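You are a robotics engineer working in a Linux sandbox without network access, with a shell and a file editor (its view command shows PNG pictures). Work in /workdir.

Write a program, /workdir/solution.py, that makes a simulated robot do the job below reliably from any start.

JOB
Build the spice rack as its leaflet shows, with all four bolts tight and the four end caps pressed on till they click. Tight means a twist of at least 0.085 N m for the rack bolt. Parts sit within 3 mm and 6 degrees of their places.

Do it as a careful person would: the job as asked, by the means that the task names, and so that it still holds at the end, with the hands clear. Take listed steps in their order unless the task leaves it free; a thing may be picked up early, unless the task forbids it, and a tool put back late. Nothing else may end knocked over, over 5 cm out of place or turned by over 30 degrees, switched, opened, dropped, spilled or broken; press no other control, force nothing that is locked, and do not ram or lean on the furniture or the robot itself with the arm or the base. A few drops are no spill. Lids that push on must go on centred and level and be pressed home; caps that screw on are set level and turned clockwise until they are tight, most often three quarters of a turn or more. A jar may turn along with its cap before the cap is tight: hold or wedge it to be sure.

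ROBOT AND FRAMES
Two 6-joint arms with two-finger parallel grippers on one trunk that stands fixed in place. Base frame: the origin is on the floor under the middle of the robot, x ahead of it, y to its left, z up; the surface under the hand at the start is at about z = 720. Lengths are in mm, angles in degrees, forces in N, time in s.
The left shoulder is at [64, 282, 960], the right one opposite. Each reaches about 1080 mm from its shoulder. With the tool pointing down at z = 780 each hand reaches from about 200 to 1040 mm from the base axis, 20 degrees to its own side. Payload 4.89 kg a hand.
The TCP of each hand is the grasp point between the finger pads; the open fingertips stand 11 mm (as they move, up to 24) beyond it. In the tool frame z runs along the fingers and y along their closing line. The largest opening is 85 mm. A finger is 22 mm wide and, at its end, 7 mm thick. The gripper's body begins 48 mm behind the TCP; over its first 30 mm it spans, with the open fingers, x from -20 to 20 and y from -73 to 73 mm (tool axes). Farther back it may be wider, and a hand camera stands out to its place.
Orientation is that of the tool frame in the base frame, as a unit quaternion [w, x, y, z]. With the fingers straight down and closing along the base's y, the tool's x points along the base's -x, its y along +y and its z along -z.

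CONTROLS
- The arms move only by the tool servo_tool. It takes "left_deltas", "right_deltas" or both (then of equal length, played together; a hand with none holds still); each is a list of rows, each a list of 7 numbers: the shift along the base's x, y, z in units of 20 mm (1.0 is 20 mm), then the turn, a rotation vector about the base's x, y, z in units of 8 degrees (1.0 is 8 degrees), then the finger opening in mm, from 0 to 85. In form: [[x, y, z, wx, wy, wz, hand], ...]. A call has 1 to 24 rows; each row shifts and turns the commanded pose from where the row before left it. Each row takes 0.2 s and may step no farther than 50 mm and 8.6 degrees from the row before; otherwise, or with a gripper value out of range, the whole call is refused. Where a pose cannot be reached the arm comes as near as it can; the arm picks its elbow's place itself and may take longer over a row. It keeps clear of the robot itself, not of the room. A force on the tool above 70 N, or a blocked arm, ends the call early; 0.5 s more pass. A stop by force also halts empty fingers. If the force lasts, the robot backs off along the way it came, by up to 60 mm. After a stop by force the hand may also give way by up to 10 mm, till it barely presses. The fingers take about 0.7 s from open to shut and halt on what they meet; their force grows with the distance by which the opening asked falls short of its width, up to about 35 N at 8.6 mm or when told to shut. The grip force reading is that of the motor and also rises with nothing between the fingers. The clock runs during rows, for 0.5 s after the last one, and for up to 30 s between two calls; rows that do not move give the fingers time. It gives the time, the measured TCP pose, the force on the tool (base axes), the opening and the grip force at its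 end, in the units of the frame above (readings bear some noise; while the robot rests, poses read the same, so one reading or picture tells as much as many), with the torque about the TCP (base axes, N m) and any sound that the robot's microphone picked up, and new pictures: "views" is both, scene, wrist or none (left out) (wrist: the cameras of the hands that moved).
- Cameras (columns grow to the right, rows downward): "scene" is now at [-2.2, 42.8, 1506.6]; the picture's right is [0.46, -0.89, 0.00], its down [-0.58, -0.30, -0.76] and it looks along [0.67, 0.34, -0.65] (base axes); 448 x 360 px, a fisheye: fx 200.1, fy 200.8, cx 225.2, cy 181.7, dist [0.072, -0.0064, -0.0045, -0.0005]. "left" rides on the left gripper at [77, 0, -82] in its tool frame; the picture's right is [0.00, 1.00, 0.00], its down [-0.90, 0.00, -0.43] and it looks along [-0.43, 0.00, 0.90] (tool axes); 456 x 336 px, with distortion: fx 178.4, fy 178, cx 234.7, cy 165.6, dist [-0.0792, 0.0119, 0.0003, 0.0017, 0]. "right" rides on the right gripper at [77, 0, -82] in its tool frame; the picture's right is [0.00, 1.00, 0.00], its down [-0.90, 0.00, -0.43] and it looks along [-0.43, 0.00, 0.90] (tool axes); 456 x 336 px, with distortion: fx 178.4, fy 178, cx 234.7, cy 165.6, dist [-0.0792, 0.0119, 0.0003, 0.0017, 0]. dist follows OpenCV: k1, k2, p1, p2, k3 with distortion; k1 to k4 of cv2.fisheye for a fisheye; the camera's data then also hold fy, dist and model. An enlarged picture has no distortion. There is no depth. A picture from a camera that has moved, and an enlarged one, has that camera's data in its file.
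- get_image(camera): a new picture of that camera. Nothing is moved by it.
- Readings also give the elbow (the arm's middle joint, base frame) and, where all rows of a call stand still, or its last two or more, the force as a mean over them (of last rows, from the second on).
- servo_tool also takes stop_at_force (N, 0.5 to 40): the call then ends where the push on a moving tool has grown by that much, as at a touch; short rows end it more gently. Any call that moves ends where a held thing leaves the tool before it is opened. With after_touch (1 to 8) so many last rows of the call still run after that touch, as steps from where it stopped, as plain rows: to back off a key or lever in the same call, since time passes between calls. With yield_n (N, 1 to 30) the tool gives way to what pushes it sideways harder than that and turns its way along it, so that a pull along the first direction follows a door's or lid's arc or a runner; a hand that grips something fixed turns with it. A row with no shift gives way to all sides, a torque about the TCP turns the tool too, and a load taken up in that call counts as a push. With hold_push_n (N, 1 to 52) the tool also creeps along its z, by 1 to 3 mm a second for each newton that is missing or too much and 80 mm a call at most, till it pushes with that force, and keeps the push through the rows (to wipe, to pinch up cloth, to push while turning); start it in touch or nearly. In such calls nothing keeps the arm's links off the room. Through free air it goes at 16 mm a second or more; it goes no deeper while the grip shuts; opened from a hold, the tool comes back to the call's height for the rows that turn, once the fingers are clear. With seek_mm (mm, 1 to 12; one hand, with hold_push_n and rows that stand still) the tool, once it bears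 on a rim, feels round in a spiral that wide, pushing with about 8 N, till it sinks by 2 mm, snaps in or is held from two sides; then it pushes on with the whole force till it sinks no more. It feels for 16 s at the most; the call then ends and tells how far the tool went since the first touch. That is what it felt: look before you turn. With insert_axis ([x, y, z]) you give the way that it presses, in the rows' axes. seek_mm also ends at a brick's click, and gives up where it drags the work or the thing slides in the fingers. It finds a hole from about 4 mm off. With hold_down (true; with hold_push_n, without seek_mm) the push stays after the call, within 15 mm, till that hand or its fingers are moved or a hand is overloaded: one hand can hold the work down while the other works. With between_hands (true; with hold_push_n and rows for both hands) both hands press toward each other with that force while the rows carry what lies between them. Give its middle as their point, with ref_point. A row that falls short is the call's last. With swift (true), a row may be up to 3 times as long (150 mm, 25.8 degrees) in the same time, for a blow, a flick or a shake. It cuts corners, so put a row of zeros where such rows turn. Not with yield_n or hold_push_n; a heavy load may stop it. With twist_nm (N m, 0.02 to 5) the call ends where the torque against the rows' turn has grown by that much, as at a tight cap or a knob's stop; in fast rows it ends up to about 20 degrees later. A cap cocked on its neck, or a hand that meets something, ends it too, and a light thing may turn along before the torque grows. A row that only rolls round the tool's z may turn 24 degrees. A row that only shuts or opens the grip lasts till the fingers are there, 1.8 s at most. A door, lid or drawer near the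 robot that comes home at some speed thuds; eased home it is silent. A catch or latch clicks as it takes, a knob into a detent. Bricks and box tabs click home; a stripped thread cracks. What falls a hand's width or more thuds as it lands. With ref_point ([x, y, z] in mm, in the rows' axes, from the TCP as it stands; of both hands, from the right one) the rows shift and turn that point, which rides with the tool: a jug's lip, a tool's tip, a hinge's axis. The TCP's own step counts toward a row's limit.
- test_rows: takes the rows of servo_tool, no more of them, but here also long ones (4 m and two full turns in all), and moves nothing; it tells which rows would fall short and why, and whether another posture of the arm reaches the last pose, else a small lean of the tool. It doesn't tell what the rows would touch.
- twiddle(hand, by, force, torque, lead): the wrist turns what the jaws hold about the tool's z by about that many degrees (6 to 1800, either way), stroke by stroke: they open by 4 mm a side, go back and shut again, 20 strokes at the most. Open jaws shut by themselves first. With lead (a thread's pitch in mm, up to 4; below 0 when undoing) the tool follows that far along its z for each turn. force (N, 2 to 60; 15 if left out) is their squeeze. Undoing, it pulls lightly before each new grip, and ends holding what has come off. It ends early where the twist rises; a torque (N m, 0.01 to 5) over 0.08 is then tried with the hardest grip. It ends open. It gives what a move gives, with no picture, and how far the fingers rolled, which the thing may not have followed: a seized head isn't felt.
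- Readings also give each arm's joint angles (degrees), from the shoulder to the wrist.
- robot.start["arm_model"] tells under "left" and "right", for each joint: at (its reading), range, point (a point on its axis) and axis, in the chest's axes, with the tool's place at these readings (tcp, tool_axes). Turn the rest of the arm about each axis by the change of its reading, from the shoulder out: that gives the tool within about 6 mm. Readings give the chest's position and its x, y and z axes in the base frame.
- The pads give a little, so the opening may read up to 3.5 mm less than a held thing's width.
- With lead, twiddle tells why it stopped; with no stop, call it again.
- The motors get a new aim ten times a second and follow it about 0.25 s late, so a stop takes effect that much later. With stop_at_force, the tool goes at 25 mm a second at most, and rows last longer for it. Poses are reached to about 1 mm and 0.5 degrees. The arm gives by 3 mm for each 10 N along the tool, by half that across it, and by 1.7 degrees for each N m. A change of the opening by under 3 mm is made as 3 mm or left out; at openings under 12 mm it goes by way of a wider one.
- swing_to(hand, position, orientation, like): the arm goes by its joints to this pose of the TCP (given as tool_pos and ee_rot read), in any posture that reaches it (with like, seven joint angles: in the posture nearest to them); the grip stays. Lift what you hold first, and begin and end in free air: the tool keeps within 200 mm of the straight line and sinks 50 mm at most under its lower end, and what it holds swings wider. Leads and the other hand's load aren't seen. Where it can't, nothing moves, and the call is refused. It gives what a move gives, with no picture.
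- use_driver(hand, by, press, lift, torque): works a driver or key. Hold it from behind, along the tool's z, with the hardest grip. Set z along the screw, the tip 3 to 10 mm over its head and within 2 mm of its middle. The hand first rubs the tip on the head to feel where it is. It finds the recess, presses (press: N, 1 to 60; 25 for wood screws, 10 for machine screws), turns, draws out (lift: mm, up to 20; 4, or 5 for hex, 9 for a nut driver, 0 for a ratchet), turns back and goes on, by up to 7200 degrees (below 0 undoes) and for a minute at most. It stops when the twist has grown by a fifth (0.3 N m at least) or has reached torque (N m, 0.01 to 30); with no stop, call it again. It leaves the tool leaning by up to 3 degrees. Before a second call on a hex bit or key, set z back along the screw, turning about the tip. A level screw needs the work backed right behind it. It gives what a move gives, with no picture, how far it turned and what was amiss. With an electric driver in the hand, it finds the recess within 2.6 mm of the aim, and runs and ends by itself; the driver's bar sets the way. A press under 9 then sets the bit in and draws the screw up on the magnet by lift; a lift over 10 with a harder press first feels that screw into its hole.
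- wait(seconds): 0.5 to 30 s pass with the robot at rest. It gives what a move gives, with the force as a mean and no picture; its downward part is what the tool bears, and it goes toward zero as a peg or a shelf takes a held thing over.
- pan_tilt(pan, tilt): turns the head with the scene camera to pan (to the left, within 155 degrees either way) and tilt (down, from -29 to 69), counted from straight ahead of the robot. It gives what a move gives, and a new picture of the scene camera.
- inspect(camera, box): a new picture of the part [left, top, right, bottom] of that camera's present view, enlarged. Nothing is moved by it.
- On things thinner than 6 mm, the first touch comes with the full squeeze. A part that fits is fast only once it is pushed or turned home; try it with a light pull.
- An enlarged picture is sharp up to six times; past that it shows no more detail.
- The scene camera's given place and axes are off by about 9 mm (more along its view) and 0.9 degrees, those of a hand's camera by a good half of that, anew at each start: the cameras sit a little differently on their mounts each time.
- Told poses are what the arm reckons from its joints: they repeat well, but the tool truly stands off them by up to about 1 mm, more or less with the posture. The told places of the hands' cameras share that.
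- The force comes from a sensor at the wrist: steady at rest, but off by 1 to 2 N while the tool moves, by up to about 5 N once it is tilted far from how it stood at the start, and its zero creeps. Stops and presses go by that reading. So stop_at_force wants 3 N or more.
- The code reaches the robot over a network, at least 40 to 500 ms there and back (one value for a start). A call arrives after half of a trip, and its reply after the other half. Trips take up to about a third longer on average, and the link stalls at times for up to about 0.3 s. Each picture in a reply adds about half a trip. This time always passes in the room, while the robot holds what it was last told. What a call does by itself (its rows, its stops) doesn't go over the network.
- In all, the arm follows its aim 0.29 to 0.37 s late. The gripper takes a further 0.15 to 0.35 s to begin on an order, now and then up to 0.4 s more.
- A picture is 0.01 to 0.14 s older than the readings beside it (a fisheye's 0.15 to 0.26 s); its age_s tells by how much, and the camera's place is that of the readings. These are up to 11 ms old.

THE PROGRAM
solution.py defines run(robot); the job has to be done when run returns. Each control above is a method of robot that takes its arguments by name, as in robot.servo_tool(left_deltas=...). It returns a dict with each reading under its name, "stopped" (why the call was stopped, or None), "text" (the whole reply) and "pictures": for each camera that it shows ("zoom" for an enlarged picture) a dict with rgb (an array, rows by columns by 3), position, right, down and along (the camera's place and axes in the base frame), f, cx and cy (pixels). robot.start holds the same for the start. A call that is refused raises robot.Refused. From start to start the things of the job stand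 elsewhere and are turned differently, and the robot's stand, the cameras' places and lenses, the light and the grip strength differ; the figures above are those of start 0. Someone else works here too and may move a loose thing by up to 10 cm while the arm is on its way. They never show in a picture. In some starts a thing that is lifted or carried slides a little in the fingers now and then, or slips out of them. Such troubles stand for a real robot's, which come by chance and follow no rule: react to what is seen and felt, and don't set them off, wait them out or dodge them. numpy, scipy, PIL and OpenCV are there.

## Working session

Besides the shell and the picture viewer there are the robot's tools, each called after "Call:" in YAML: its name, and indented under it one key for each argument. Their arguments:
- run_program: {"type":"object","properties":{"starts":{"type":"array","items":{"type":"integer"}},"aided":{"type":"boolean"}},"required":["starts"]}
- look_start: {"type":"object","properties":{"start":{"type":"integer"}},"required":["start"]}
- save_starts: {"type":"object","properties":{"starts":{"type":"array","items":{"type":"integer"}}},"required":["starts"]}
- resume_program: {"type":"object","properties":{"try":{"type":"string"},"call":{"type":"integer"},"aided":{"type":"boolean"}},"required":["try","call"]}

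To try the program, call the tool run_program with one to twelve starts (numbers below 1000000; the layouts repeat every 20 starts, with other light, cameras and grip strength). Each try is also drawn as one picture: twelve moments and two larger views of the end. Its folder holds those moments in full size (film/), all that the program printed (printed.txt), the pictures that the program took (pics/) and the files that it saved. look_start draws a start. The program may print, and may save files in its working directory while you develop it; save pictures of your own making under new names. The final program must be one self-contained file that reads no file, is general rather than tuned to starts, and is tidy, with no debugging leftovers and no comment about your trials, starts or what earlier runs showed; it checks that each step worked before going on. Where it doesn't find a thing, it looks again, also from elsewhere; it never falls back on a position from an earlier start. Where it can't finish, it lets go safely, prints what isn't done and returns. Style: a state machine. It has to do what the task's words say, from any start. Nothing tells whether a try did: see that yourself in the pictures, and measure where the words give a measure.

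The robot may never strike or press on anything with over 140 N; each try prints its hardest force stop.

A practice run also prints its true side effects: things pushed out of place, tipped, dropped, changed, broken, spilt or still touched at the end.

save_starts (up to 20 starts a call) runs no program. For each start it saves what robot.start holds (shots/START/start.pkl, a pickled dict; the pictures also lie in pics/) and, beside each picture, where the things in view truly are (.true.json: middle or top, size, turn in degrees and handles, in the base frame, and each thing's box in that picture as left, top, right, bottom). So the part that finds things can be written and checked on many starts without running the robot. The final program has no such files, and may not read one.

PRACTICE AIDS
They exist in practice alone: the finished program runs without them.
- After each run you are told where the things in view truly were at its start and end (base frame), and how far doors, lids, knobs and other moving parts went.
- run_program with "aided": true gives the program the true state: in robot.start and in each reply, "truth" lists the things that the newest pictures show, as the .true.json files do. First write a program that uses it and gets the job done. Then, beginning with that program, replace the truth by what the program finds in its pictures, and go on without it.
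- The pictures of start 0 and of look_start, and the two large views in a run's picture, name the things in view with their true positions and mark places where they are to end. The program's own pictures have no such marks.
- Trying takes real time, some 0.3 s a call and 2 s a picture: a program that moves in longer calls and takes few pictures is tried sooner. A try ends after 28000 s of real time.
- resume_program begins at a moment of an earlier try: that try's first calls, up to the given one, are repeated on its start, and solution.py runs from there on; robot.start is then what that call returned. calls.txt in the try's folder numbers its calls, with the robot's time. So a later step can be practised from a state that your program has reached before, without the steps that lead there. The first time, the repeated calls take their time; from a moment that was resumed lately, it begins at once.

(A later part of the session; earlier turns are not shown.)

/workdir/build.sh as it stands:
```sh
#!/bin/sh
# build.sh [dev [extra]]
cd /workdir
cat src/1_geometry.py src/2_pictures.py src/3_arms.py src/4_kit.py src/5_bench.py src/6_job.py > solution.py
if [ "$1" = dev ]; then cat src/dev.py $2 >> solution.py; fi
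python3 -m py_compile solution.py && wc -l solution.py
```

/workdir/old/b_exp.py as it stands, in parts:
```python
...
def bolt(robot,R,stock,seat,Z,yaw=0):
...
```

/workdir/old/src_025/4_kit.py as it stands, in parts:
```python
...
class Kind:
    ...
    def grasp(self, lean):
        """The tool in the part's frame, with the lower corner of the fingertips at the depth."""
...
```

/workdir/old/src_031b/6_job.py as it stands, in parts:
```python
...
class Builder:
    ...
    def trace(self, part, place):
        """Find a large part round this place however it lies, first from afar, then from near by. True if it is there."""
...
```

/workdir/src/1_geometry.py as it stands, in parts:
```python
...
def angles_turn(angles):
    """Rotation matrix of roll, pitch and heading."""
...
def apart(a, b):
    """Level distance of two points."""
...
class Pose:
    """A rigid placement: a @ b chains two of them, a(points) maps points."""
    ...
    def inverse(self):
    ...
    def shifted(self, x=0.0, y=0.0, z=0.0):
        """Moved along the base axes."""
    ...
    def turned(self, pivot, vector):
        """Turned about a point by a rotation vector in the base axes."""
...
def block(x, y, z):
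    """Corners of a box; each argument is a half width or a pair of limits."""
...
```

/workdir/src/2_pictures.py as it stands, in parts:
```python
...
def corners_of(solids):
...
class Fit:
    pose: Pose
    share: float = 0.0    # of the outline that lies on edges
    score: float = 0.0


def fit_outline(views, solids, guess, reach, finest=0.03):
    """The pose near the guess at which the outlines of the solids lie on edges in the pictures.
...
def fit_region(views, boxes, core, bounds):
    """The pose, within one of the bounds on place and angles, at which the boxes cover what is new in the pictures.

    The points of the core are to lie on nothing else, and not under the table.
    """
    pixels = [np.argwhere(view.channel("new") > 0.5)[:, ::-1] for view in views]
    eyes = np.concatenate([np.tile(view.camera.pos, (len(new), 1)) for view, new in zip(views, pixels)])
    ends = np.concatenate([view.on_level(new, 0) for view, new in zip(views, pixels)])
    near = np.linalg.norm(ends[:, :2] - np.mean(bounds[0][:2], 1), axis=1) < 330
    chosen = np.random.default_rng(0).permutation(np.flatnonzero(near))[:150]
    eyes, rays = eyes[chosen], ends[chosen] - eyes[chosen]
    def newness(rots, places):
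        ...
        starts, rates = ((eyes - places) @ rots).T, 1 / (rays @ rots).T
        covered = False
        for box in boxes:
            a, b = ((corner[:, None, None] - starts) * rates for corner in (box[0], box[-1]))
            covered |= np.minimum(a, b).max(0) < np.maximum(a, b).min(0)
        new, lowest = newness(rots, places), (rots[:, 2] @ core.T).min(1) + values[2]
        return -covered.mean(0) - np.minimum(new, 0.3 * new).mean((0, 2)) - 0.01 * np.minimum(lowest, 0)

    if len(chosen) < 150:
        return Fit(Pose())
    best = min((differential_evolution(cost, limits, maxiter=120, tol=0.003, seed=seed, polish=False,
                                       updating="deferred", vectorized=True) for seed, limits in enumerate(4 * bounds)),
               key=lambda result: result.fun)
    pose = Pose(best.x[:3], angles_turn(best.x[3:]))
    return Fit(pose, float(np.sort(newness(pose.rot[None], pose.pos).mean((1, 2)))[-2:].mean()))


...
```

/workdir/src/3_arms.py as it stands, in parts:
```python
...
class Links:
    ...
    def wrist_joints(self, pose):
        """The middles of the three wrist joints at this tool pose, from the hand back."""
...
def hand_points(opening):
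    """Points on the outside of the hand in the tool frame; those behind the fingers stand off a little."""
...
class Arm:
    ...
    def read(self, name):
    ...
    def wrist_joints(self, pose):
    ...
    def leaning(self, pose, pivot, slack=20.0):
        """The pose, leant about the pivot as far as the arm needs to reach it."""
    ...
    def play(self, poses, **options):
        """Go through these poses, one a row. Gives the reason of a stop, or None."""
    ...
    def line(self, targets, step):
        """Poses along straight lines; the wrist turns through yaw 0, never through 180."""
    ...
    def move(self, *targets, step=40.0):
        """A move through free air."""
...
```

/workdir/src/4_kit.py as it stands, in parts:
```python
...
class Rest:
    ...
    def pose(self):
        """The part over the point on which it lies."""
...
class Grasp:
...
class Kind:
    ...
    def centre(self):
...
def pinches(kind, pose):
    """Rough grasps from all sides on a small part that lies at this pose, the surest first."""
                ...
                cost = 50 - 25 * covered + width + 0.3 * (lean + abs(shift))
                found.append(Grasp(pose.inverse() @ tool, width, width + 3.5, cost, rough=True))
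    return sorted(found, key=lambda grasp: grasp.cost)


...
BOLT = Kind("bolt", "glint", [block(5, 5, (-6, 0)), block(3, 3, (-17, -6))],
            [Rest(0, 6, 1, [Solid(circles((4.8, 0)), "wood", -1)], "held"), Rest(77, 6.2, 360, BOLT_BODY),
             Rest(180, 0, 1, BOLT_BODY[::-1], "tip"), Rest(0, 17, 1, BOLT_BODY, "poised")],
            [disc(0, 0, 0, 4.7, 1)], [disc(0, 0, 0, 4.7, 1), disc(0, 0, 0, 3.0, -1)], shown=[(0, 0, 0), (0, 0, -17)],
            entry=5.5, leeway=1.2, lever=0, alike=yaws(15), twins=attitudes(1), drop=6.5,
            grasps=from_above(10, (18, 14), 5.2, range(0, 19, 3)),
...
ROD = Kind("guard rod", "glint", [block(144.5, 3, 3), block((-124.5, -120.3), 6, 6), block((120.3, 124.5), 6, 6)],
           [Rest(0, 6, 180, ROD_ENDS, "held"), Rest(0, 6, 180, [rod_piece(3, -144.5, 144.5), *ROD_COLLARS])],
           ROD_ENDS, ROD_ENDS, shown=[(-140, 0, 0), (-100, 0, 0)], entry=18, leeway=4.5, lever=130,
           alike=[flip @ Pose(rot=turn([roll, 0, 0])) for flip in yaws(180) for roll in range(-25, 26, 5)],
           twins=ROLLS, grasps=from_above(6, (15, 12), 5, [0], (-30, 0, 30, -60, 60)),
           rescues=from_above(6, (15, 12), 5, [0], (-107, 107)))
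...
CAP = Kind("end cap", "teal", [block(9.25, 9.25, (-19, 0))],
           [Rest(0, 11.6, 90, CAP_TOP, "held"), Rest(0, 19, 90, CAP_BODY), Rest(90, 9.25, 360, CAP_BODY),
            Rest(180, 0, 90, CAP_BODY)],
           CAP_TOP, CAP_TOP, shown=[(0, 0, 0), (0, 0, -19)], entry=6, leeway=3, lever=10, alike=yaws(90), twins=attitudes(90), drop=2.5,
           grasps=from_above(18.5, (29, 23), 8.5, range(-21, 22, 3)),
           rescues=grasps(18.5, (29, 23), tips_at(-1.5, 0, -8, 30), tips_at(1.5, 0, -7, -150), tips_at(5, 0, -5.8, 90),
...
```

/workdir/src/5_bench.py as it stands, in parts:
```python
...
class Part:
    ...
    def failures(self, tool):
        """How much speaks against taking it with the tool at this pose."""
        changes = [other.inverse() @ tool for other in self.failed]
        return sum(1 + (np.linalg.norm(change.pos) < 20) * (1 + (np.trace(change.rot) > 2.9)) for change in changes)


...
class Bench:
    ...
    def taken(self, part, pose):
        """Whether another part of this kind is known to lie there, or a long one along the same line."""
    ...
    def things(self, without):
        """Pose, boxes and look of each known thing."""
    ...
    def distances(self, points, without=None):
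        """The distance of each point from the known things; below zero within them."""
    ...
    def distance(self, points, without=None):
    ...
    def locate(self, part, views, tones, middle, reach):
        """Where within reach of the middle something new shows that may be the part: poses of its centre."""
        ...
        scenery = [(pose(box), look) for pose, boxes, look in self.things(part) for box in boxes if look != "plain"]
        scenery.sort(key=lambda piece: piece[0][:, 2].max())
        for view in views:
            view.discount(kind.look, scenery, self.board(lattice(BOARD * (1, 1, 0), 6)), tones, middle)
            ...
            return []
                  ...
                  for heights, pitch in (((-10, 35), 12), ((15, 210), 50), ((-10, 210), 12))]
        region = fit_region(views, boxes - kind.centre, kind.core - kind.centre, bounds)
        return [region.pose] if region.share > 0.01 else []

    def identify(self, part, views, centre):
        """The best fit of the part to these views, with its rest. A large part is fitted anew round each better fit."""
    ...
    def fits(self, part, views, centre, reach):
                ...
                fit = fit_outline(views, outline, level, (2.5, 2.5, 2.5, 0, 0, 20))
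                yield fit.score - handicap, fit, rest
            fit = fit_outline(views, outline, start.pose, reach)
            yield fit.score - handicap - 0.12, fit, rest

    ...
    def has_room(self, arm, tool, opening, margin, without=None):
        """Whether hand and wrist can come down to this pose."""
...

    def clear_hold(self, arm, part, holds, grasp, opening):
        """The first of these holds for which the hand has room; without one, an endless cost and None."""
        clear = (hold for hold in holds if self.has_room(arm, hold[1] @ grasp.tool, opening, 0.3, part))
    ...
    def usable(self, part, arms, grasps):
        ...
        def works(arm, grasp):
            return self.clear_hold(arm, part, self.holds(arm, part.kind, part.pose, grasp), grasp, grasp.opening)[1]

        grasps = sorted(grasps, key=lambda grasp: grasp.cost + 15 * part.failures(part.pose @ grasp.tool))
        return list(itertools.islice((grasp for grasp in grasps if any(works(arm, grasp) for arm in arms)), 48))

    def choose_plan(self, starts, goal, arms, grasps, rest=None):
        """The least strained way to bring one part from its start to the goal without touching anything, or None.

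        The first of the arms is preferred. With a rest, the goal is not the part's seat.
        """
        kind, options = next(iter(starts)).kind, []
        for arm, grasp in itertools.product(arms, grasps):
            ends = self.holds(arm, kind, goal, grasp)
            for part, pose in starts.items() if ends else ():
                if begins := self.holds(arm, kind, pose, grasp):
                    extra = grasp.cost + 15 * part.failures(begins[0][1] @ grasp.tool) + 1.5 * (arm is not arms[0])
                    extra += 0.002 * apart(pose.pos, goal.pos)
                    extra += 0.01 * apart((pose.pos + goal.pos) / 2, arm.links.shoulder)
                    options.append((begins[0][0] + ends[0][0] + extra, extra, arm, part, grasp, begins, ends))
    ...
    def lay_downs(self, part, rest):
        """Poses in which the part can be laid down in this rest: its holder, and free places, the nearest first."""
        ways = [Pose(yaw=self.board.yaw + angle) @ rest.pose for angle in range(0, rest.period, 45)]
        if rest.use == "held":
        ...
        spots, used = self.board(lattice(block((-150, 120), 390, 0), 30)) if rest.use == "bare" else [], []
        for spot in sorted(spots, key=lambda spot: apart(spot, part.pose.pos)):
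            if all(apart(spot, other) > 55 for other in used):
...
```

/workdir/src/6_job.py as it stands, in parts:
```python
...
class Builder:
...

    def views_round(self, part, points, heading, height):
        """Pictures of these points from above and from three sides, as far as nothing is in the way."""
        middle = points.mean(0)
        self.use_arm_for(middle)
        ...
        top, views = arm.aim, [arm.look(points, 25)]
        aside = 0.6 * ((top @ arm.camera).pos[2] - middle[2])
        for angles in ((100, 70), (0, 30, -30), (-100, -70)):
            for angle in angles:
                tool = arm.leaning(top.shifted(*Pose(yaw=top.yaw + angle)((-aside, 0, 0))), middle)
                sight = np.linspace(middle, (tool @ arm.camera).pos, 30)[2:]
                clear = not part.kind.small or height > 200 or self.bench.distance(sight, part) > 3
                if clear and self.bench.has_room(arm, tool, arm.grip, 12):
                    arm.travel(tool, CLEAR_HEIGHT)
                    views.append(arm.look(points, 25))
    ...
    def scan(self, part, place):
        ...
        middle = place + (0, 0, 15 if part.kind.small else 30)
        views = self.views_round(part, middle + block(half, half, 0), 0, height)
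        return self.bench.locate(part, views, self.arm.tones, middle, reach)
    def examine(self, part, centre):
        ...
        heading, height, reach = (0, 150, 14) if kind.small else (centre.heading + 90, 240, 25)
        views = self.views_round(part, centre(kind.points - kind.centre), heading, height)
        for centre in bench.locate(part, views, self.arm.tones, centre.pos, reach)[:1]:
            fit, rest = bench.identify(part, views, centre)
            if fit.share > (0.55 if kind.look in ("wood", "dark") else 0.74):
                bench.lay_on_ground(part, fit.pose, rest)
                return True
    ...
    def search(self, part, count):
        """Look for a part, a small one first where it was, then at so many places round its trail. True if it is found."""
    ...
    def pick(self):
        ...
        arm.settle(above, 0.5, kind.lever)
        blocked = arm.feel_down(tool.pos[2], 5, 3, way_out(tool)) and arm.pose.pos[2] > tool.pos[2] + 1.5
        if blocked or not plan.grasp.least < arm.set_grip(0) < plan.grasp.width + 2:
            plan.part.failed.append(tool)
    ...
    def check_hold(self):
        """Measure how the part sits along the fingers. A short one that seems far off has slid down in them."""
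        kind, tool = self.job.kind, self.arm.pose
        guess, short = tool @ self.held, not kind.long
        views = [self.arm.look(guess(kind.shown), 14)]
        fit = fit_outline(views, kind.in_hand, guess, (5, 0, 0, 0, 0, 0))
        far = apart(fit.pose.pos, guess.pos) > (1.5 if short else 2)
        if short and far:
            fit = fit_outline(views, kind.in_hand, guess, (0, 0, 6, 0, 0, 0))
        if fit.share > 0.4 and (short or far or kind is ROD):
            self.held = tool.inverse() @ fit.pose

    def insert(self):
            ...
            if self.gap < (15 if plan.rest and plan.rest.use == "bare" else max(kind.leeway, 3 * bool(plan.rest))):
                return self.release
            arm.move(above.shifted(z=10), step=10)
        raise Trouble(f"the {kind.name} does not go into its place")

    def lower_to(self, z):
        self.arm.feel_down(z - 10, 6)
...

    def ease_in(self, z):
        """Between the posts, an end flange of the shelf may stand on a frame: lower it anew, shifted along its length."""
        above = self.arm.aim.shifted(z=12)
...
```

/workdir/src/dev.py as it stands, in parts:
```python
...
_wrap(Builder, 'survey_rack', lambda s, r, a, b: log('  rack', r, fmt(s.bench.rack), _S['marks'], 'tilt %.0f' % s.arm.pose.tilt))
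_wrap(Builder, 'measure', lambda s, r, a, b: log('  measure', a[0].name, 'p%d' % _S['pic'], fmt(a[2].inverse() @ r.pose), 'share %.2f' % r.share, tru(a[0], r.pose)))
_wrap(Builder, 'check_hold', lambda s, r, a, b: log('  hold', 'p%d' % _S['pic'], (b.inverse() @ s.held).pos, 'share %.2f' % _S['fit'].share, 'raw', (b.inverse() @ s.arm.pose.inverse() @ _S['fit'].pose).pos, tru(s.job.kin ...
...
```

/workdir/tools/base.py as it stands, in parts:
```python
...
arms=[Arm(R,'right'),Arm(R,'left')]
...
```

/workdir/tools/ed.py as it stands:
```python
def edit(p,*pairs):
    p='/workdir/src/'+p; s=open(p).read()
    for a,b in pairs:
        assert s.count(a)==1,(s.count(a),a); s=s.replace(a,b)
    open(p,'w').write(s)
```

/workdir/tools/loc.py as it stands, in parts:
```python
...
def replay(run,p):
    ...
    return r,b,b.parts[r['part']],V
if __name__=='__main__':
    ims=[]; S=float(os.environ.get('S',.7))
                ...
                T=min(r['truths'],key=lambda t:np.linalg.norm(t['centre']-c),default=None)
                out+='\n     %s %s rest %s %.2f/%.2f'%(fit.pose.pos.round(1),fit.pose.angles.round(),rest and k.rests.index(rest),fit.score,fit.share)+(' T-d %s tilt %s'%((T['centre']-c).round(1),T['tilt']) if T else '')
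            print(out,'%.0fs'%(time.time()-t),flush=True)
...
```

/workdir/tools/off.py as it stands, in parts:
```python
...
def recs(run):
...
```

View /tmp/m.png

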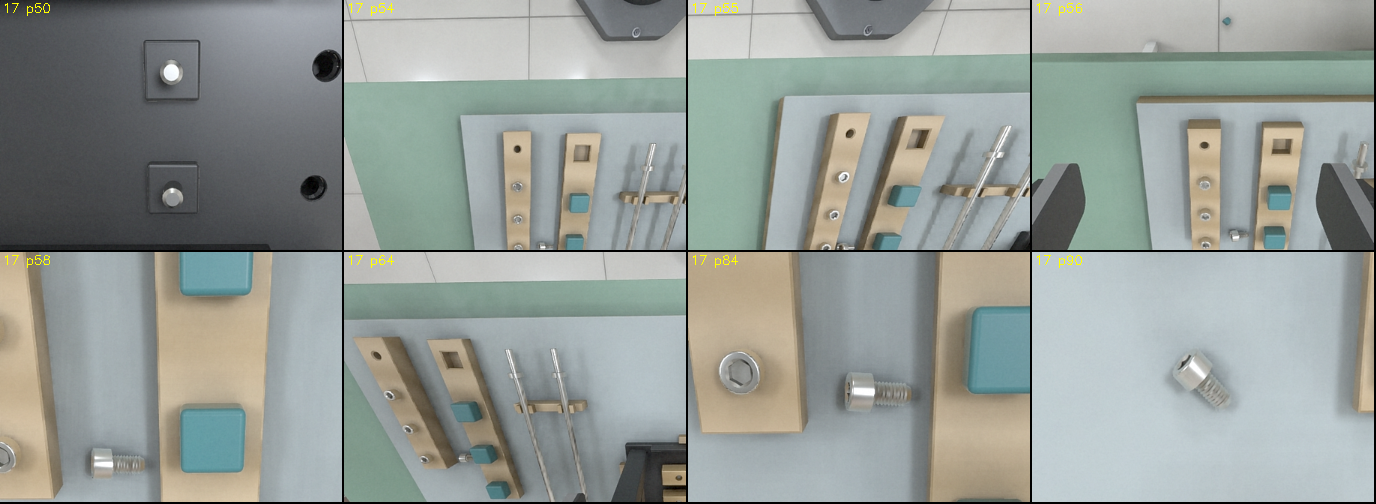

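```bash
cd /workdir && cat > tools/holds.py <<'EOF'
import glob,re,sys,numpy as np
small=[]
for f in sorted(glob.glob('/workdir/runs/0[123]*/log.txt')):
    run=f.split('/')[-2]
    if int(run[:3])<20: continue
    job='';first=False;show=0
    for l in open(f):
        if ' JOB ' in l: job=l.strip(); first=True; show=0
        elif ' hold ' in l and first and ('bolt' in job or 'cap' in job):
            first=False
            m=re.search(r'raw \[([^\]]*)\]',l)
            if not m: continue
            raw=np.array(m[1].split(),float)
            if np.abs(raw).max()>0.85: print(run,job.split('fit')[1][:5],job[-10:],re.sub(r' +',' ',l[l.index('hold'):].strip())[:110],end=''); show=1
            else: small.append(raw[0])
        elif show and (m:=re.search(r'feel \w+ (gap \S+)',l)): print(' |',m[1]); show=0
        elif show and 'TROUBLE' in l: print(); show=0
print(len(small),np.std(small))
EOF
python3 tools/holds.py
```

```text
028_start32  end   attempt 5 hold p315 [-1.34 -0. -0.01] share 0.68 raw [-1.34 -0. -0.01] T-d [ 1.9 0.2 -2. ] yaw -90.0 tilt 0
028_start32  end   attempt 3 hold p427 [-1.49 0. -0.01] share 0.60 raw [-1.49 0. -0.01] T-d [-0.8 -0.1 1.5] yaw -90.0 tilt 26 | gap 1.9
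030_start40  end   attempt 1 hold p117 [0.93 0. 0. ] share 0.56 raw [0.93 0. 0. ] | gap -0.8
030_start46  bolt  attempt 1 hold p62 [ 0.89 0. -0. ] share 0.89 raw [ 0.89 0. -0. ] | gap -0.2
030_start58  bolt  attempt 1 hold p57 [ 0.93 0. -0. ] share 0.79 raw [ 0.93 0. -0. ] | gap -0.5
033_start13  bolt  attempt 5 hold p121 [ 1.05 -0. -0. ] share 0.79 raw [ 1.05 -0. -0. ] T-d [-0.7 0.2 0.8] yaw -27.0 tilt 1 | gap -0.2
033_start13  bolt  attempt 7 hold p143 [ 0.86 -0. -0. ] share 0.80 raw [ 0.86 -0. -0. ] T-d [-0.5 0. 1.1] yaw 88.0 tilt 3 | gap 0.1
033_start13  end  attempt 15 hold p268 [-0. 0.01 1.76] share 0.81 raw [-0. 0.01 1.76] T-d [ 0.3 -0.2 -0.4] yaw -90.0 tilt 0 | gap 1.2
033_start5  bolt  attempt 4 hold p74 [ 0.94 0. -0. ] share 0.98 raw [ 0.94 0. -0. ] T-d [-0.2 0.4 0.7] yaw -32.0 tilt 2 | gap -0.4
033_start5  bolt  attempt 5 hold p92 [ 1.09 -0. -0. ] share 0.80 raw [ 1.09 -0. -0. ] T-d [-0.7 -0. 0.5] yaw -74.0 tilt 0 | gap -0.3
034_start17  bolt  attempt 7 hold p177 [-0.86 -0. 0. ] share 0.84 raw [-0.86 -0. 0. ] T-d [ 1.3 0.7 -0.6] yaw -149.0 tilt 0 | gap 1.3
034_start3  bolt  attempt 7 hold p83 [-0. -0. 1.76] share 0.91 raw [-0. -0. 1.76] T-d [ 1.3 0.1 -1.3] yaw 28.0 tilt 2 | gap 1.8
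034_start3  bolt  attempt 9 hold p93 [ 1.43 -0. -0. ] share 0.88 raw [ 1.43 -0. -0. ] T-d [-0.7 -0.6 0.5] yaw 30.0 tilt 2 | gap -0.0
034_start3  end   attempt 5 hold p253 [ 1.03 -0. -0. ] share 0.85 raw [ 1.03 -0. -0. ] T-d [-0.2 0.3 1. ] yaw -90.0 tilt 0 | gap 4.1
034_start6  bolt  attempt 4 hold p196 [-1.49 0. 0.01] share 0.70 raw [-1.49 0. 0.01] T-d [ 1.7 -0.4 -0.3] yaw -92.0 tilt 7 | gap 0.2
034_start6  end   attempt 4 hold p496 [0.97 0. 0.01] share 0.96 raw [0.97 0. 0.01] T-d [-1. -0.3 0.4] yaw -91.0 tilt 0 | gap -0.4
034_start8  end   attempt 4 hold p320 [ 0.99 -0. 0. ] share 0.89 raw [ 0.99 -0. 0. ] T-d [-0.5 0.1 0.9] yaw -90.0 tilt 0 | gap 5.1
127 0.34752603405887267
```

```bash
cd /workdir && ./build.sh dev >/dev/null && cat tools/base.py | head -40; cat > /tmp/a.py <<'EOF'
import sys; sys.argv=['x']
exec(open('/workdir/tools/loc.py').read().replace("__name__=='__main__'","False"))
r,b,part,V=replay('034_start8',348)
part.pose=Pose((600.5,-140.6,9.3),angles_turn([90,0,8])); part.rest=CAP.rests[2]
for g in CAP.rescues[:5]:
  for al in CAP.alike:
    t=part.pose@al@g.tool
    if abs(t.tilt-60)<2 and abs(t.yaw+82)<3:
        P=t(hand_points(29)); d=b.distances(P,part); i=d.argmin()
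        print('tool',t.pos,'z axis',t.rot[:,2],'x axis',t.rot[:,0],'min',d.min().round(1),P[i],hand_points(29)[i]); 
        print(arms[1].wrist_joints(t), b.distances(arms[1].wrist_joints(t),part))
print(b.rack.pos)
EOF
python3 /tmp/a.py; sed -n '1088,1097p' runs/034_start8/calls.txt; ls runs/034_start8/film
```

```text
exec(open('/workdir/tools/off.py').read())
import time
st=pickle.load(open('/workdir/shots/4/start.pkl','rb'))
class R: start=st
arms=[Arm(R,'right'),Arm(R,'left')]
def bench_at(c,upto):
    b=Bench(Pose((*c,0))); jobs=[j for j in leaflet() if j.action=='fit']
    for j in jobs[:upto]: b.loose(j.kind,'stock')[0].seat=j.seat
    return b,jobs[upto]
def case(c,upto,pos,h,ri):
    b,j=bench_at(c,upto); p=b.loose(j.kind,'stock')[0]; rest=j.kind.rests[ri]
    p.pose=Pose(pos,turn([0,0,h])@rest.pose.rot); p.rest=rest; p.state='astray'
    return b,j,p
def vw(run,ps,level,mount):
    z=zooms('/workdir/runs/'+run); return [View(load(z[p-1]),level,np.array(mount)) for p in ps]
def ev(v):
    e=v.channels['new']; im=v.picture['rgb'].copy()//2
    im[...,0]+=np.uint8(127*np.clip(e,0,1)); im[...,2]+=np.uint8(100*(e==0)); return im
tool [ 602.28 -153.26   22.8 ] z axis [-0.12  0.86 -0.5 ] x axis [-0.07  0.5   0.87] min 1.6 [ 621.51 -135.63    1.57] [-11.    21.5   23.41]
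[[ 631.45 -360.81  143.8 ]
 [ 590.92 -319.06  225.18]
 [ 687.05 -225.74  225.18]] [ 86.13 126.69 123.18]
[661.09  79.77   0.  ]
1088 2435.4 s servo_tool
1089 2435.5 s inspect
1090 2438.6 s servo_tool
1091 2438.8 s inspect
1092 2446.2 s servo_tool
1093 2447.4 s servo_tool
1094 2449.5 s servo_tool
1095 2450.7 s servo_tool
1096 2452.7 s servo_tool
1097 2458.3 s servo_tool
00_0s.png
01_50s.png
02_138s.png
03_221s.png
04_383s.png
05_596s.png
06_911s.png
07_1122s.png
08_1386s.png
09_1720s.png
10_2365s.png
11_2658s.png
```

```bash
cd /workdir && nproc && cat tools/off.py | head -50 && cat tools/mc.py | head -30 && cat > /tmp/b.py <<'EOF'
exec(open('/workdir/tools/off.py').read())
import collections
for d in sorted(glob.glob('/workdir/runs/03[1-4]*')):
    if not os.path.exists(d+'/rec.pkl'): continue
    R=[r for r in recs(d) if r.get('locate')]
    print(d[-11:],dict(collections.Counter((r['kind'],r['reach']) for r in R)))
EOF
python3 /tmp/b.py
```

```text
2
"""offline helpers"""
import json,glob,pickle,sys,os
for f in ('1_geometry','2_pictures','3_arms','4_kit','5_bench','6_job'): exec(open('/workdir/src/%s.py'%f).read())
np.set_printoptions(precision=2,suppress=True,linewidth=200)
KINDS={k.name:k for k in (SLAT,FRAME,SHELF,BOLT,ROD,CAP)}
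def load(f):
    p=json.load(open(f+'.json')); p={k:(np.array(v) if isinstance(v,list) else v) for k,v in p.items()}
    p['rgb']=cv2.imread(f+'.png')[...,::-1].copy(); return p
def zooms(run): return sorted((f[:-4] for f in glob.glob(run+'/pics/*_zoom.png')),key=lambda f:int(os.path.basename(f).split('_')[0]))
def recs(run):
    z=zooms(run); out=pickle.load(open(run+'/rec.pkl','rb'))
    for r in out:
        if 'pic' in r: r['pics']=[r['pic']]; r['cams']=[r['cam']]
        r['files']=[z[p-1] for p in r['pics']]; r['run']=run
    return out
def views_of(r):
    out=[]
    for f,c in zip(r['files'],r['cams']):
        v=View(load(f),735.); v.camera=Pose(*c); out.append(v)
    return out
def solids_of(r):
    k=KINDS[r['kind']]; return k.on_rack if r.get('rest') is None else k.rests[r['rest']].outline
def overlay(view,solids,pose,text='',s=1.0,gamma=.7):
    im=(255*(view.picture['rgb']/255.)**gamma).astype(np.uint8); im=cv2.resize(im,None,fx=s,fy=s)
    for _,_,px,_ in edges_of(view,solids,pose):
        for u in (px+.5)*s-.5: cv2.circle(im,(int(u[0]*16),int(u[1]*16)),14,(255,0,0),-1,cv2.LINE_AA,4)
    cv2.putText(im,text,(2,12),0,.42,(255,255,0)); return im
def sheet(ims,cols,out='/tmp/m.png'):
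    w=max(i.shape[1] for i in ims); rows=[]
    for k in range(0,len(ims),cols):
        h=max(i.shape[0] for i in ims[k:k+cols]); R=np.zeros((h+2,(w+2)*cols,3),np.uint8)
        for j,i in enumerate(ims[k:k+cols]): R[:i.shape[0],j*(w+2):j*(w+2)+i.shape[1]]=i
        rows.append(R)
    cv2.imwrite(out,np.vstack(rows)[...,::-1])
exec(open('/workdir/tools/base.py').read())
import collections
rng=np.random.default_rng(int(sys.argv[2]) if len(sys.argv)>2 else 0)
CASES={'bolt':(7,1,60),'boltup':(7,2,60),'cap1':(15,1,60),'cap2':(15,2,60),'cap3':(15,3,60),'boltshelf':(8,1,0),'cap2shelf':(15,2,0),'slat':(1,0,35),'rod':(12,1,35),'frame':(3,1,70),'frame2':(4,1,70),'shelf':(5,1,25)}
C=[(710,80),(660,-20),(760,130),(760,30),(610,130),(610,-20),(810,-70),(810,80),(710,30)]
for name in sys.argv[1].split(','):
    upto,ri,sig=CASES[name]; res=collections.Counter(); t=time.time(); bad=[]
    while sum(res.values())<int(os.environ.get('N',24)):
        c=C[rng.integers(len(C))]; b,j=bench_at(c,upto); k=j.kind; ps=b.loose(k,'stock'); p=ps[rng.integers(len(ps))]; rest=k.rests[ri]
        xy=p.home.pos[:2]+rng.normal(0,sig,2) if sig else np.array(c)+rng.uniform((-35,-145),(35,145))
        h=rng.uniform(0,360) if k.lever<60 else p.home.heading+rng.normal(0,10)
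        ok=False
        for z in ((-15,0,6,8,10.4,16,22) if sig else (133,152)):
            pose=Pose((*xy,z),yaw=h)@rest.pose; P=pose(k.points); P[:,2]=np.maximum(P[:,2],z+.5)
            if b.distance(P,p)>0: ok=b.distance(P-(0,0,1.5),p)<0 and (k.lever>30 or b.distance([(*xy,z-1)],p)<0); break
        if not ok: continue
        p.pose,p.rest,p.state=pose,rest,'astray'; seat=b.rack@j.seat
        A=arms if upto>4 else arms[1:]
        plan=b.choose_plan({p:pose},seat,A,k.grasps); r='direct'
        if not plan and rest.use!='tip':
            plan=b.rescue_plan(p,seat,A); r='rest%d%s'%(k.rests.index(plan.rest),'r' if plan.grasp.rough else '') if plan else ''
        if not plan:
            r='drag' if b.drag_path(p,max(A,key=lambda a:min(a.slack(hand_at(*pose.pos)),120))) else 'NONE'; bad.append((r,c,(xy-c).round().tolist(),z,round(h)))
        res[r]+=1
    print(name,dict(res),'%.0fs'%(time.time()-t),*bad[:8],sep='\n    ' if bad else ' ')
032_start12 {('slat', 120): 1, ('slat', 25): 1, ('side frame', 120): 2, ('side frame', 25): 2, ('upper shelf', 120): 37, ('upper shelf', 25): 17}
/032_start2 {('side frame', 120): 2, ('side frame', 25): 2, ('upper shelf', 120): 37, ('upper shelf', 25): 17}
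/032_start7 {('side frame', 120): 35, ('side frame', 25): 18}
/032_start9 {('slat', 120): 1, ('slat', 25): 1, ('side frame', 120): 7, ('side frame', 25): 4, ('upper shelf', 120): 37, ('upper shelf', 25): 17}
/033_start1 {('side frame', 120): 1, ('side frame', 25): 1, ('upper shelf', 120): 15, ('upper shelf', 25): 15}
033_start10 {('upper shelf', 120): 14, ('upper shelf', 25): 14}
033_start13 {('upper shelf', 120): 1, ('upper shelf', 25): 1, ('bolt', 85): 10, ('bolt', 14): 9, ('guard rod', 120): 6, ('guard rod', 25): 3, ('end cap', 85): 3, ('end cap', 14): 7}
/033_start5 {('upper shelf', 120): 1, ('upper shelf', 25): 1, ('bolt', 85): 3, ('bolt', 14): 3, ('guard rod', 120): 9, ('guard rod', 25): 4, ('end cap', 85): 10, ('end cap', 14): 3}
034_start17 {('bolt', 85): 19, ('bolt', 14): 17, ('guard rod', 120): 2, ('guard rod', 25): 2, ('end cap', 14): 6, ('end cap', 85): 10}
/034_start3 {('bolt', 85): 6, ('bolt', 14): 8, ('guard rod', 120): 8, ('guard rod', 25): 5, ('end cap', 85): 9, ('end cap', 14): 2}
/034_start6 {('slat', 120): 1, ('slat', 25): 1, ('bolt', 85): 15, ('bolt', 14): 14, ('guard rod', 120): 31, ('guard rod', 25): 27, ('end cap', 85): 3, ('end cap', 14): 6}
/034_start8 {('side frame', 120): 2, ('side frame', 25): 2, ('bolt', 85): 4, ('bolt', 14): 10, ('guard rod', 120): 23, ('guard rod', 25): 8, ('end cap', 85): 3, ('end cap', 14): 9}
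```

```bash
cd /workdir && cat > /tmp/e.py <<'EOF'
exec(open('/workdir/tools/ed.py').read())
edit('2_pictures.py',
('''    """The pose, within one of the bounds on place and angles, at which the boxes cover what is new in the pictures.
''','''    """Poses, within each of the bounds on place and angles, at which the boxes cover what is new in the pictures.
'''),
('''    if len(chosen) < 150:
        return Fit(Pose())
    best = min((differential_evolution(cost, limits, maxiter=120, tol=0.003, seed=seed, polish=False,
                                       updating="deferred", vectorized=True) for seed, limits in enumerate(4 * bounds)),
               key=lambda result: result.fun)
    pose = Pose(best.x[:3], angles_turn(best.x[3:]))
    return Fit(pose, float(np.sort(newness(pose.rot[None], pose.pos).mean((1, 2)))[-2:].mean()))
''','''    for seed, limits in enumerate(4 * bounds if len(chosen) == 150 else ()):
        best = differential_evolution(cost, limits, maxiter=120, tol=0.003, seed=seed, polish=False,
                                      updating="deferred", vectorized=True)
        pose = Pose(best.x[:3], angles_turn(best.x[3:]))
        shares = (newness(pose.rot[None], pose.pos).mean((1, 2)) + 1) / 2
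        yield Fit(pose, float(np.sort(shares)[-2:].mean()), -best.fun)
'''),
('''    share: float = 0.0    # of the outline that lies on edges
''','''    share: float = 0.0    # of the thing that the pictures bear out
'''))
edit('5_bench.py',
('''        scenery.sort(key=lambda piece: piece[0][:, 2].max())
''','''        scenery.sort(key=lambda piece: (piece[1] == "glint", piece[0][:, 2].max()))
'''),
('''        region = fit_region(views, boxes - kind.centre, kind.core - kind.centre, bounds)
        return [region.pose] if region.share > 0.01 else []
''','''        regions = fit_region(views, boxes - kind.centre, kind.core - kind.centre, bounds)
        best = max(regions, key=lambda fit: fit.score - 0.01 * self.hover(part, fit.pose), default=Fit(None))
        self.dbg = best
        return [best.pose] if best.share > (0.25 if kind is ROD else 0.5) else []

    def hover(self, part, centre):
        """How far one half of a large part would be from anything that could bear it."""
        points = part.kind.points - part.kind.centre
        gaps = self.distances(centre(points), part)
        return max(4.0, gaps[points[:, 0] < 20].min(), gaps[points[:, 0] > -20].min())

    def ground(self, point, without):
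        """The height of the highest known top under the point."""
        return max(pose(box)[:, 2].max() for pose, boxes, _ in self.things(without) for box in boxes
                   if np.all(np.abs(pose.inverse()(point) - box.mean(0))[:2] < np.ptp(box, axis=0)[:2] / 2)
                   and pose(box)[:, 2].max() < max(point[2] + 3, -14))
'''),
('''                yield fit.score - handicap, fit, rest
            fit = fit_outline(views, outline, start.pose, reach)
''','''                yield fit.score - handicap - 0.06 * (not handicap), fit, rest
                gap = fit.pose(corners_of(outline))[:, 2].min() - self.ground(fit.pose(kind.centre), part)
                if not handicap and -9 < gap < 5:
                    fit = fit_outline(views, outline, fit.pose.shifted(z=-gap), (6, 6, 0, 0, 0, 15))
                    yield fit.score, fit, rest
            fit = fit_outline(views, outline, start.pose, reach)
'''),
('''        """How much speaks against taking it with the tool at this pose."""
        changes = [other.inverse() @ tool for other in self.failed]
        return sum(1 + (np.linalg.norm(change.pos) < 20) * (1 + (np.trace(change.rot) > 2.9)) for change in changes)
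''','''        """The cost that earlier failures add to taking it with the tool at this pose; none is tried a third time."""
        near = [other for other in self.failed if np.linalg.norm(other.pos - tool.pos) < 20]
        same = sum(np.sum(other.rot * tool.rot) > 2.9 for other in near)
        return 15 * (len(self.failed) + len(near) + same) if same < 2 else math.inf
'''),
('''    def clear_hold(self, arm, part, holds, grasp, opening):
''','''    def starts(self, arm, part, pose, grasp):
        """The holds of a part that is to be picked up at this pose, in view of earlier failures."""
        holds = self.holds(arm, part.kind, pose, grasp)
        if part.failed:
            holds = [(cost + part.failures(hold @ grasp.tool), hold) for cost, hold in holds]
        return sorted((hold for hold in holds if hold[0] < math.inf), key=lambda hold: hold[0])

    def clear_hold(self, arm, part, holds, grasp, opening):
'''),
('''            return self.clear_hold(arm, part, self.holds(arm, part.kind, part.pose, grasp), grasp, grasp.opening)[1]

        grasps = sorted(grasps, key=lambda grasp: grasp.cost + 15 * part.failures(part.pose @ grasp.tool))
''','''            return self.clear_hold(arm, part, self.starts(arm, part, part.pose, grasp), grasp, grasp.opening)[1]

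        grasps = sorted(grasps, key=lambda grasp: grasp.cost + part.failures(part.pose @ grasp.tool))
'''),
('''    def choose_plan(self, starts, goal, arms, grasps, rest=None):
        """The least strained way to bring one part from its start to the goal without touching anything, or None.
''','''    def choose_plan(self, places, goal, arms, grasps, rest=None):
        """The least strained way to bring one part from its place to the goal without touching anything, or None.
'''),
('next(iter(starts)).kind','next(iter(places)).kind'),
('''            for part, pose in starts.items() if ends else ():
                if begins := self.holds(arm, kind, pose, grasp):
                    extra = grasp.cost + 15 * part.failures(begins[0][1] @ grasp.tool) + 1.5 * (arm is not arms[0])
                    extra += 0.002 * apart(pose.pos, goal.pos)
''','''            for part, pose in places.items() if ends else ():
                if begins := self.starts(arm, part, pose, grasp):
                    extra = grasp.cost + 1.5 * (arm is not arms[0]) + 0.002 * apart(pose.pos, goal.pos)
'''),
('''        """Poses in which the part can be laid down in this rest: its holder, and free places, the nearest first."""
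''','''        """Poses in which the part can be laid down in this rest: its holder, and free places, near and open ones first."""
        def remoteness(spot):
            return apart(spot, part.pose.pos) + 4 * max(0, 80 - self.distance([spot + (0, 0, 105)], part))

'''),
('sorted(spots, key=lambda spot: apart(spot, part.pose.pos))','sorted(spots, key=remoteness)'),
)
edit('4_kit.py',
('''                found.append(Grasp(pose.inverse() @ tool, width, width + 3.5, cost, rough=True))
''','''                found += [Grasp(pose.inverse() @ tool, width, width + room, cost - room, rough=True) for room in (9, 3.5)]
'''))
edit('6_job.py',
('''    def views_round(self, part, points, heading, height):
        """Pictures of these points from above and from three sides, as far as nothing is in the way."""
''','''    def views_round(self, part, points, heading, height, near):
        """Pictures of these points from above and from three sides; from near, only sides with a clear sight."""
'''),
('''        aside = 0.6 * ((top @ arm.camera).pos[2] - middle[2])
        for angles in ((100, 70), (0, 30, -30), (-100, -70)):
            for angle in angles:
                tool = arm.leaning(top.shifted(*Pose(yaw=top.yaw + angle)((-aside, 0, 0))), middle)
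                sight = np.linspace(middle, (tool @ arm.camera).pos, 30)[2:]
                clear = not part.kind.small or height > 200 or self.bench.distance(sight, part) > 3
                if clear and self.bench.has_room(arm, tool, arm.grip, 12):
''','''        eye, sides = (top @ arm.camera).pos, np.array((60, 100) if part.kind.long and near else (100, 70))
        for angles in (sides, -sides, (0, 30, -30, 180)):
            for angle in angles:
                tool = top.turned(eye, (0, 0, 180 * (angle == 180)))
                tool = arm.leaning(tool.shifted(*Pose(yaw=top.yaw + angle)((0.6 * (middle[2] - eye[2]), 0, 0))), middle)
                clear = not near or self.bench.distance(np.linspace(middle, (tool @ arm.camera).pos, 30)[2:], part) > 3
                if clear and abs(tool.yaw) < 115 and self.bench.has_room(arm, tool, arm.grip, 12):
'''),
('block(half, half, 0), 0, height)','block(half, half, 0), 0, height, False)'),
('centre(kind.points - kind.centre), heading, height)','centre(kind.points - kind.centre), heading, height, True)'),
('''else 0.74):
''','''else 0.74) and not bench.taken(part, fit.pose):
'''),
('arm.pose.pos[2] > tool.pos[2] + 1.5\n        if blocked','arm.pose.pos[2] > tool.pos[2] + 3\n        if blocked'),
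('''A short one that seems far off has slid down in them."""
        kind, tool = self.job.kind, self.arm.pose
        guess, short = tool @ self.held, not kind.long
''','''A short one that seems nearer the camera has slid down."""
        kind, tool = self.job.kind, self.arm.pose
        guess = tool @ self.held
'''),
('''        far = apart(fit.pose.pos, guess.pos) > (1.5 if short else 2)
        if short and far:
            fit = fit_outline(views, kind.in_hand, guess, (0, 0, 6, 0, 0, 0))
        if fit.share > 0.4 and (short or far or kind is ROD):
''','''        shift = guess.inverse()(fit.pose.pos)[0]
        if not kind.long and shift < -0.8:
            fit = fit_outline(views, kind.in_hand, guess, (0, 0, 6, 0, 0, 0))
        if fit.share > 0.4 and (not kind.long or abs(shift) > 2 or kind is ROD):
'''),
('''                return self.release
            arm.move(above.shifted(z=10), step=10)
''','''                return self.release
            if kind is BOLT and not plan.rest and self.holds_fast():
                return self.release
            arm.move(above.shifted(z=10), step=10)
'''),
('''    def ease_in(self, z):
''','''    def holds_fast(self):
        """Try with a light pull whether the thread has taken the bolt."""
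        arm = self.arm
        return arm.play(arm.line([arm.aim.shifted(z=9)], 1.5), stop_at_force=3) is not None

    def ease_in(self, z):
'''))
EOF
python3 /tmp/e.py && ./build.sh dev && cat > tools/reg.py <<'EOF'
"""reg.py small|rod part : replay recorded locates"""
import sys; mode,half=sys.argv[1],int(sys.argv[2]); sys.argv=['x']
exec(open('/workdir/tools/loc.py').read().replace("__name__=='__main__'","False"))
cv2.setNumThreads(1)
MID={'slat':-7,'side frame':-42,'upper shelf':3.3,'bolt':-8.5,'guard rod':0,'end cap':-9.3}
C=[]
for run in os.environ.get('RUNS','033_start13 033_start5 034_start17 034_start3 034_start6 034_start8').split():
    R=[r for r in recs('/workdir/runs/'+run) if r.get('locate') and (r['reach']==14 if mode=='small' else r['kind']=='guard rod')]
    C+=[(run,r['pics'][-1]) for r in (R if mode=='small' else R[:8])]
for run,p in C[half::2]:
    r,b,part,V=replay(run,p); k=part.kind
    f=b.locate(part,V,r['tones'],r['middle'],r['reach']); out='%s p%d %s r%d n%d'%(run[-9:],p,k.name[-4:],r['reach'],len(V))
    def near(c):
        T=min(r['truths'],key=lambda t:np.linalg.norm(t['centre']-c),default=None); return ' T-d %s tilt %s'%((T['centre']-c).round(1),T['tilt']) if T else ''
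    if mode!='small' and b.dbg.pose: out+=' share %.2f'%b.dbg.share+near(b.dbg.pose.pos+(0,0,735))
    if f and r['reach']<30:
        fit,rest=b.identify(part,V,f[0]); out+=' => rest %s %.2f/%.2f'%(rest and k.rests.index(rest),fit.score,fit.share)+near(fit.pose((0,0,MID[k.name]))+(0,0,735))+' roll %.0f'%fit.pose.angles[0]
    if f or mode!='small': print(out,flush=True)
EOF
export OMP_NUM_THREADS=1 OPENBLAS_NUM_THREADS=1; (python3 tools/reg.py small 0 > /tmp/r0 2>&1 & python3 tools/reg.py small 1 > /tmp/r1 2>&1; wait); sort /tmp/r0 /tmp/r1 | cut -c1-110
```

```text
2010 solution.py
33_start5 p105 bolt r14 n4 => rest 0 1.61/0.98 T-d [ 0.1 -0.2  0.9] tilt 0 roll 0
33_start5 p222  cap r14 n4 => rest 2 1.26/0.80 T-d [ 0.2  0.5 -0.2] tilt 90 roll 90
33_start5 p227  cap r14 n4 => rest 2 1.36/0.94 T-d [ 0.   0.1 -0.2] tilt 90 roll 90
33_start5 p241  cap r14 n3 => rest 0 2.07/1.00 T-d [-40.8 438.5 158.6] tilt 0 roll 0
33_start5 p71 bolt r14 n4 => rest 3 1.73/0.99 T-d [-0.3  0.4 -0.5] tilt 0 roll 0
33_start5 p88 bolt r14 n4 => rest 1 1.49/0.97 T-d [-0.  -0.2  0.5] tilt 57 roll 57
34_start3 p110 bolt r14 n3 => rest 1 1.35/0.96 T-d [-0. -0.  0.] tilt 77 roll 77
34_start3 p114 bolt r14 n4 => rest 1 1.15/0.90 T-d [-0.9 -0.4  1.2] tilt 77 roll 77
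34_start3 p136 bolt r14 n4 => rest 1 1.53/0.98 T-d [-0.3 -0.4  0.1] tilt 77 roll 77
34_start3 p141 bolt r14 n4 => rest 1 1.17/0.91 T-d [-0.4 -0.8  1.2] tilt 77 roll 77
34_start3 p266  cap r14 n4 => rest 2 1.27/0.88 T-d [-0.9 -0.4 -0.2] tilt 90 roll 90
34_start3 p271  cap r14 n4 => rest 2 1.50/0.94 T-d [-0.3 -0.3 -0.2] tilt 90 roll 90
34_start3 p65 bolt r14 n4 => rest 1 0.98/0.63 T-d [-21.5 -32.3 -11.1] tilt 77 roll 77
34_start3 p75 bolt r14 n3 => rest 1 1.33/0.97 T-d [-0.3 -0.5  0.1] tilt 77 roll 77
34_start3 p79 bolt r14 n4 => rest 1 1.28/0.93 T-d [-0.1 -0.1  0.3] tilt 77 roll 77
34_start6 p107 bolt r14 n4 => rest 1 1.38/0.96 T-d [0.4 0.5 0.5] tilt 77 roll 77
34_start6 p111 bolt r14 n4 => rest 1 1.36/0.93 T-d [0.  1.1 2.2] tilt 77 roll 77
34_start6 p115 bolt r14 n4 => rest 1 1.33/0.90 T-d [0.2 1.  2.2] tilt 77 roll 77
34_start6 p119 bolt r14 n4 => rest 1 1.35/0.92 T-d [-0.1  1.1  2.4] tilt 77 roll 77
34_start6 p123 bolt r14 n4 => rest 1 1.20/0.91 T-d [-0.4 -0.3  0.6] tilt 77 roll 77
34_start6 p141 bolt r14 n4 => rest 1 1.50/0.96 T-d [-0.2 -0.2  0.3] tilt 77 roll 77
34_start6 p146 bolt r14 n4 => rest 1 1.39/0.95 T-d [ 0.1 -0.3  1.1] tilt 77 roll 77
34_start6 p177 bolt r14 n2 => rest 1 1.35/0.83 T-d [-0.  -1.5  2.1] tilt 77 roll 77
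34_start6 p193 bolt r14 n4 => rest 1 1.70/0.96 T-d [-0.1 -0.4 -0.5] tilt 34 roll 37
34_start6 p451  cap r14 n4 => rest 2 1.64/0.98 T-d [-0.8  0.2 -0.5] tilt 90 roll 90
34_start6 p456  cap r14 n4 => rest 2 1.37/0.89 T-d [ 0.1 -0.7 -0.2] tilt 90 roll 90
34_start6 p470  cap r14 n4 => rest 2 1.24/0.78 T-d [ 0.3  0.  -0.2] tilt 90 roll 90
34_start6 p476  cap r14 n4 => rest 2 1.28/0.87 T-d [ 0.1  0.4 -0.2] tilt 90 roll 90
34_start6 p493  cap r14 n3 => rest 0 2.16/1.00 T-d [ 0.1  0.3 -1.2] tilt 0 roll 0
34_start8 p102 bolt r14 n3 => rest 1 1.32/0.90 T-d [ 0.5  0.6 -0.7] tilt 77 roll 77
34_start8 p114 bolt r14 n4 => rest 1 1.36/0.89 T-d [0.8 1.  0. ] tilt 77 roll 77
34_start8 p119 bolt r14 n4 => rest 1 1.35/0.88 T-d [0.7 0.9 0. ] tilt 77 roll 77
34_start8 p124 bolt r14 n4 => rest 1 1.40/0.90 T-d [0.7 0.9 0.3] tilt 77 roll 77
34_start8 p129 bolt r14 n4 => rest 1 1.37/0.90 T-d [0.7 1.  0.3] tilt 77 roll 77
34_start8 p134 bolt r14 n4 => rest 1 0.99/0.83 T-d [0.1 1.  1.3] tilt 77 roll 77
34_start8 p139 bolt r14 n4 => rest 1 0.98/0.85 T-d [0.6 0.5 0.9] tilt 77 roll 77
34_start8 p155 bolt r14 n4 => rest 1 1.36/0.98 T-d [-0.5  0.3 -1. ] tilt 31 roll 32
34_start8 p317  cap r14 n4 => rest 0 2.11/1.00 T-d [ 0.7  1.  -0.5] tilt 0 roll 0
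34_start8 p338  cap r14 n3 => rest 2 1.44/0.92 T-d [ 0.   0.9 -0.2] tilt 90 roll 90
34_start8 p343  cap r14 n3 => rest 2 1.56/0.98 T-d [-0.   1.3 -0.2] tilt 90 roll 90
34_start8 p348  cap r14 n3 => rest 2 1.55/1.00 T-d [-0.1  1.4 -0.2] tilt 90 roll 90
34_start8 p353  cap r14 n3 => rest 2 1.53/0.97 T-d [-0.2  1.3 -0.2] tilt 90 roll 90
34_start8 p358  cap r14 n3 => rest 2 1.48/0.98 T-d [-0.1  1.2 -0.2] tilt 90 roll 90
34_start8 p363  cap r14 n3 => rest 2 1.55/0.98 T-d [-0.2  1.3 -0.2] tilt 90 roll 90
34_start8 p368  cap r14 n3 => rest 2 1.52/0.97 T-d [-0.1  1.3 -0.2] tilt 90 roll 90
34_start8 p373  cap r14 n3 => rest 2 1.54/0.99 T-d [-0.1  1.4 -0.2] tilt 90 roll 90
34_start8 p81 bolt r14 n4 => rest 0 1.62/0.96 T-d [-0.1  0.4  0.6] tilt 0 roll 0
34_start8 p97 bolt r14 n3 => rest 1 1.50/0.98 T-d [0.4 0.7 0.3] tilt 77 roll 77
3_start13 p117 bolt r14 n4 => rest 2 0.67/0.40 T-d [  61.5 -307.6    5.5] tilt 0 roll 180
3_start13 p134 bolt r14 n4 => rest 1 1.44/0.95 T-d [-0.5  0.  -0. ] tilt 77 roll 77
3_start13 p139 bolt r14 n4 => rest 1 1.06/0.83 T-d [-0.4 -0.2  1. ] tilt 77 roll 77
3_start13 p155 bolt r14 n4 => rest 1 1.38/0.91 T-d [-0.5 -0.1  0. ] tilt 77 roll 77
3_start13 p217  cap r14 n4 => rest 2 1.32/0.84 T-d [-0.7  0.5 -0.2] tilt 90 roll 90
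3_start13 p234  cap r14 n3 => rest 1 2.00/0.99 T-d [-0.8  0.2 -0.1] tilt 0 roll 0
3_start13 p248  cap r14 n3 => rest 2 1.65/0.98 T-d [-0.5 -0.1 -0.5] tilt 90 roll 90
3_start13 p252  cap r14 n4 => rest 3 1.37/0.89 T-d [-0.8  0.1 -0.3] tilt 180 roll 180
3_start13 p256  cap r14 n4 => rest 3 1.39/0.90 T-d [-0.6  0.2 -0.3] tilt 180 roll 180
3_start13 p260  cap r14 n4 => rest 3 1.41/0.90 T-d [-0.8  0.2 -0.3] tilt 180 roll 180
3_start13 p264  cap r14 n4 => rest 3 1.45/0.90 T-d [-0.6  0.1 -0.3] tilt 180 roll 180
3_start13 p71 bolt r14 n4 => rest 3 1.73/0.97 T-d [-0.4  0.1 -0.5] tilt 0 roll 0
4_start17 p115 bolt r14 n4 => rest 1 1.21/0.87 T-d [ 0.1 -0.1  1.1] tilt 77 roll 77
4_start17 p119 bolt r14 n4 => rest 1 1.24/0.93 T-d [0.3 0.5 0.3] tilt 77 roll 77
4_start17 p123 bolt r14 n4 => rest 1 1.27/0.93 T-d [-0.1  0.4  0.5] tilt 77 roll 77
4_start17 p127 bolt r14 n4 => rest 1 1.21/0.90 T-d [-0.1  1.3  2.5] tilt 77 roll 77
4_start17 p131 bolt r14 n4 => rest 1 1.20/0.93 T-d [-0.4  0.7  1.1] tilt 77 roll 77
4_start17 p135 bolt r14 n4 => rest 1 1.23/0.93 T-d [0.2 0.1 0.1] tilt 77 roll 77
4_start17 p139 bolt r14 n4 => rest 1 1.26/0.90 T-d [-0.1  0.1  0.1] tilt 77 roll 77
4_start17 p143 bolt r14 n4 => rest 1 1.31/0.96 T-d [ 0.4  0.6 -0. ] tilt 77 roll 77
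4_start17 p151 bolt r14 n4 => rest 1 1.29/0.92 T-d [-0.2  0.3  0.2] tilt 77 roll 77
4_start17 p168 bolt r14 n4 => rest 1 1.48/1.00 T-d [0.1 0.4 0.1] tilt 77 roll 77
4_start17 p173 bolt r14 n4 => rest 1 1.23/0.90 T-d [ 0.3 -0.6  0.3] tilt 77 roll 77
4_start17 p457  cap r14 n3 => rest 2 1.53/0.96 T-d [-0.4  0.2 -0.6] tilt 90 roll 90
4_start17 p463  cap r14 n4 => rest 2 1.38/0.90 T-d [ 0.4 -0.2 -0.2] tilt 90 roll 90
4_start17 p477  cap r14 n4 => rest 2 1.37/0.90 T-d [-0.   0.5 -0.2] tilt 90 roll 90
4_start17 p483  cap r14 n4 => rest 2 1.46/0.92 T-d [ 0.2 -0.2 -0.2] tilt 90 roll 90
4_start17 p87 bolt r14 n4 => rest 1 1.44/0.97 T-d [ 0.7  0.1 -0.2] tilt 77 roll 77
4_start17 p93 bolt r14 n4 => rest 1 1.23/0.90 T-d [0.2 0.  0.5] tilt 77 roll 77
```

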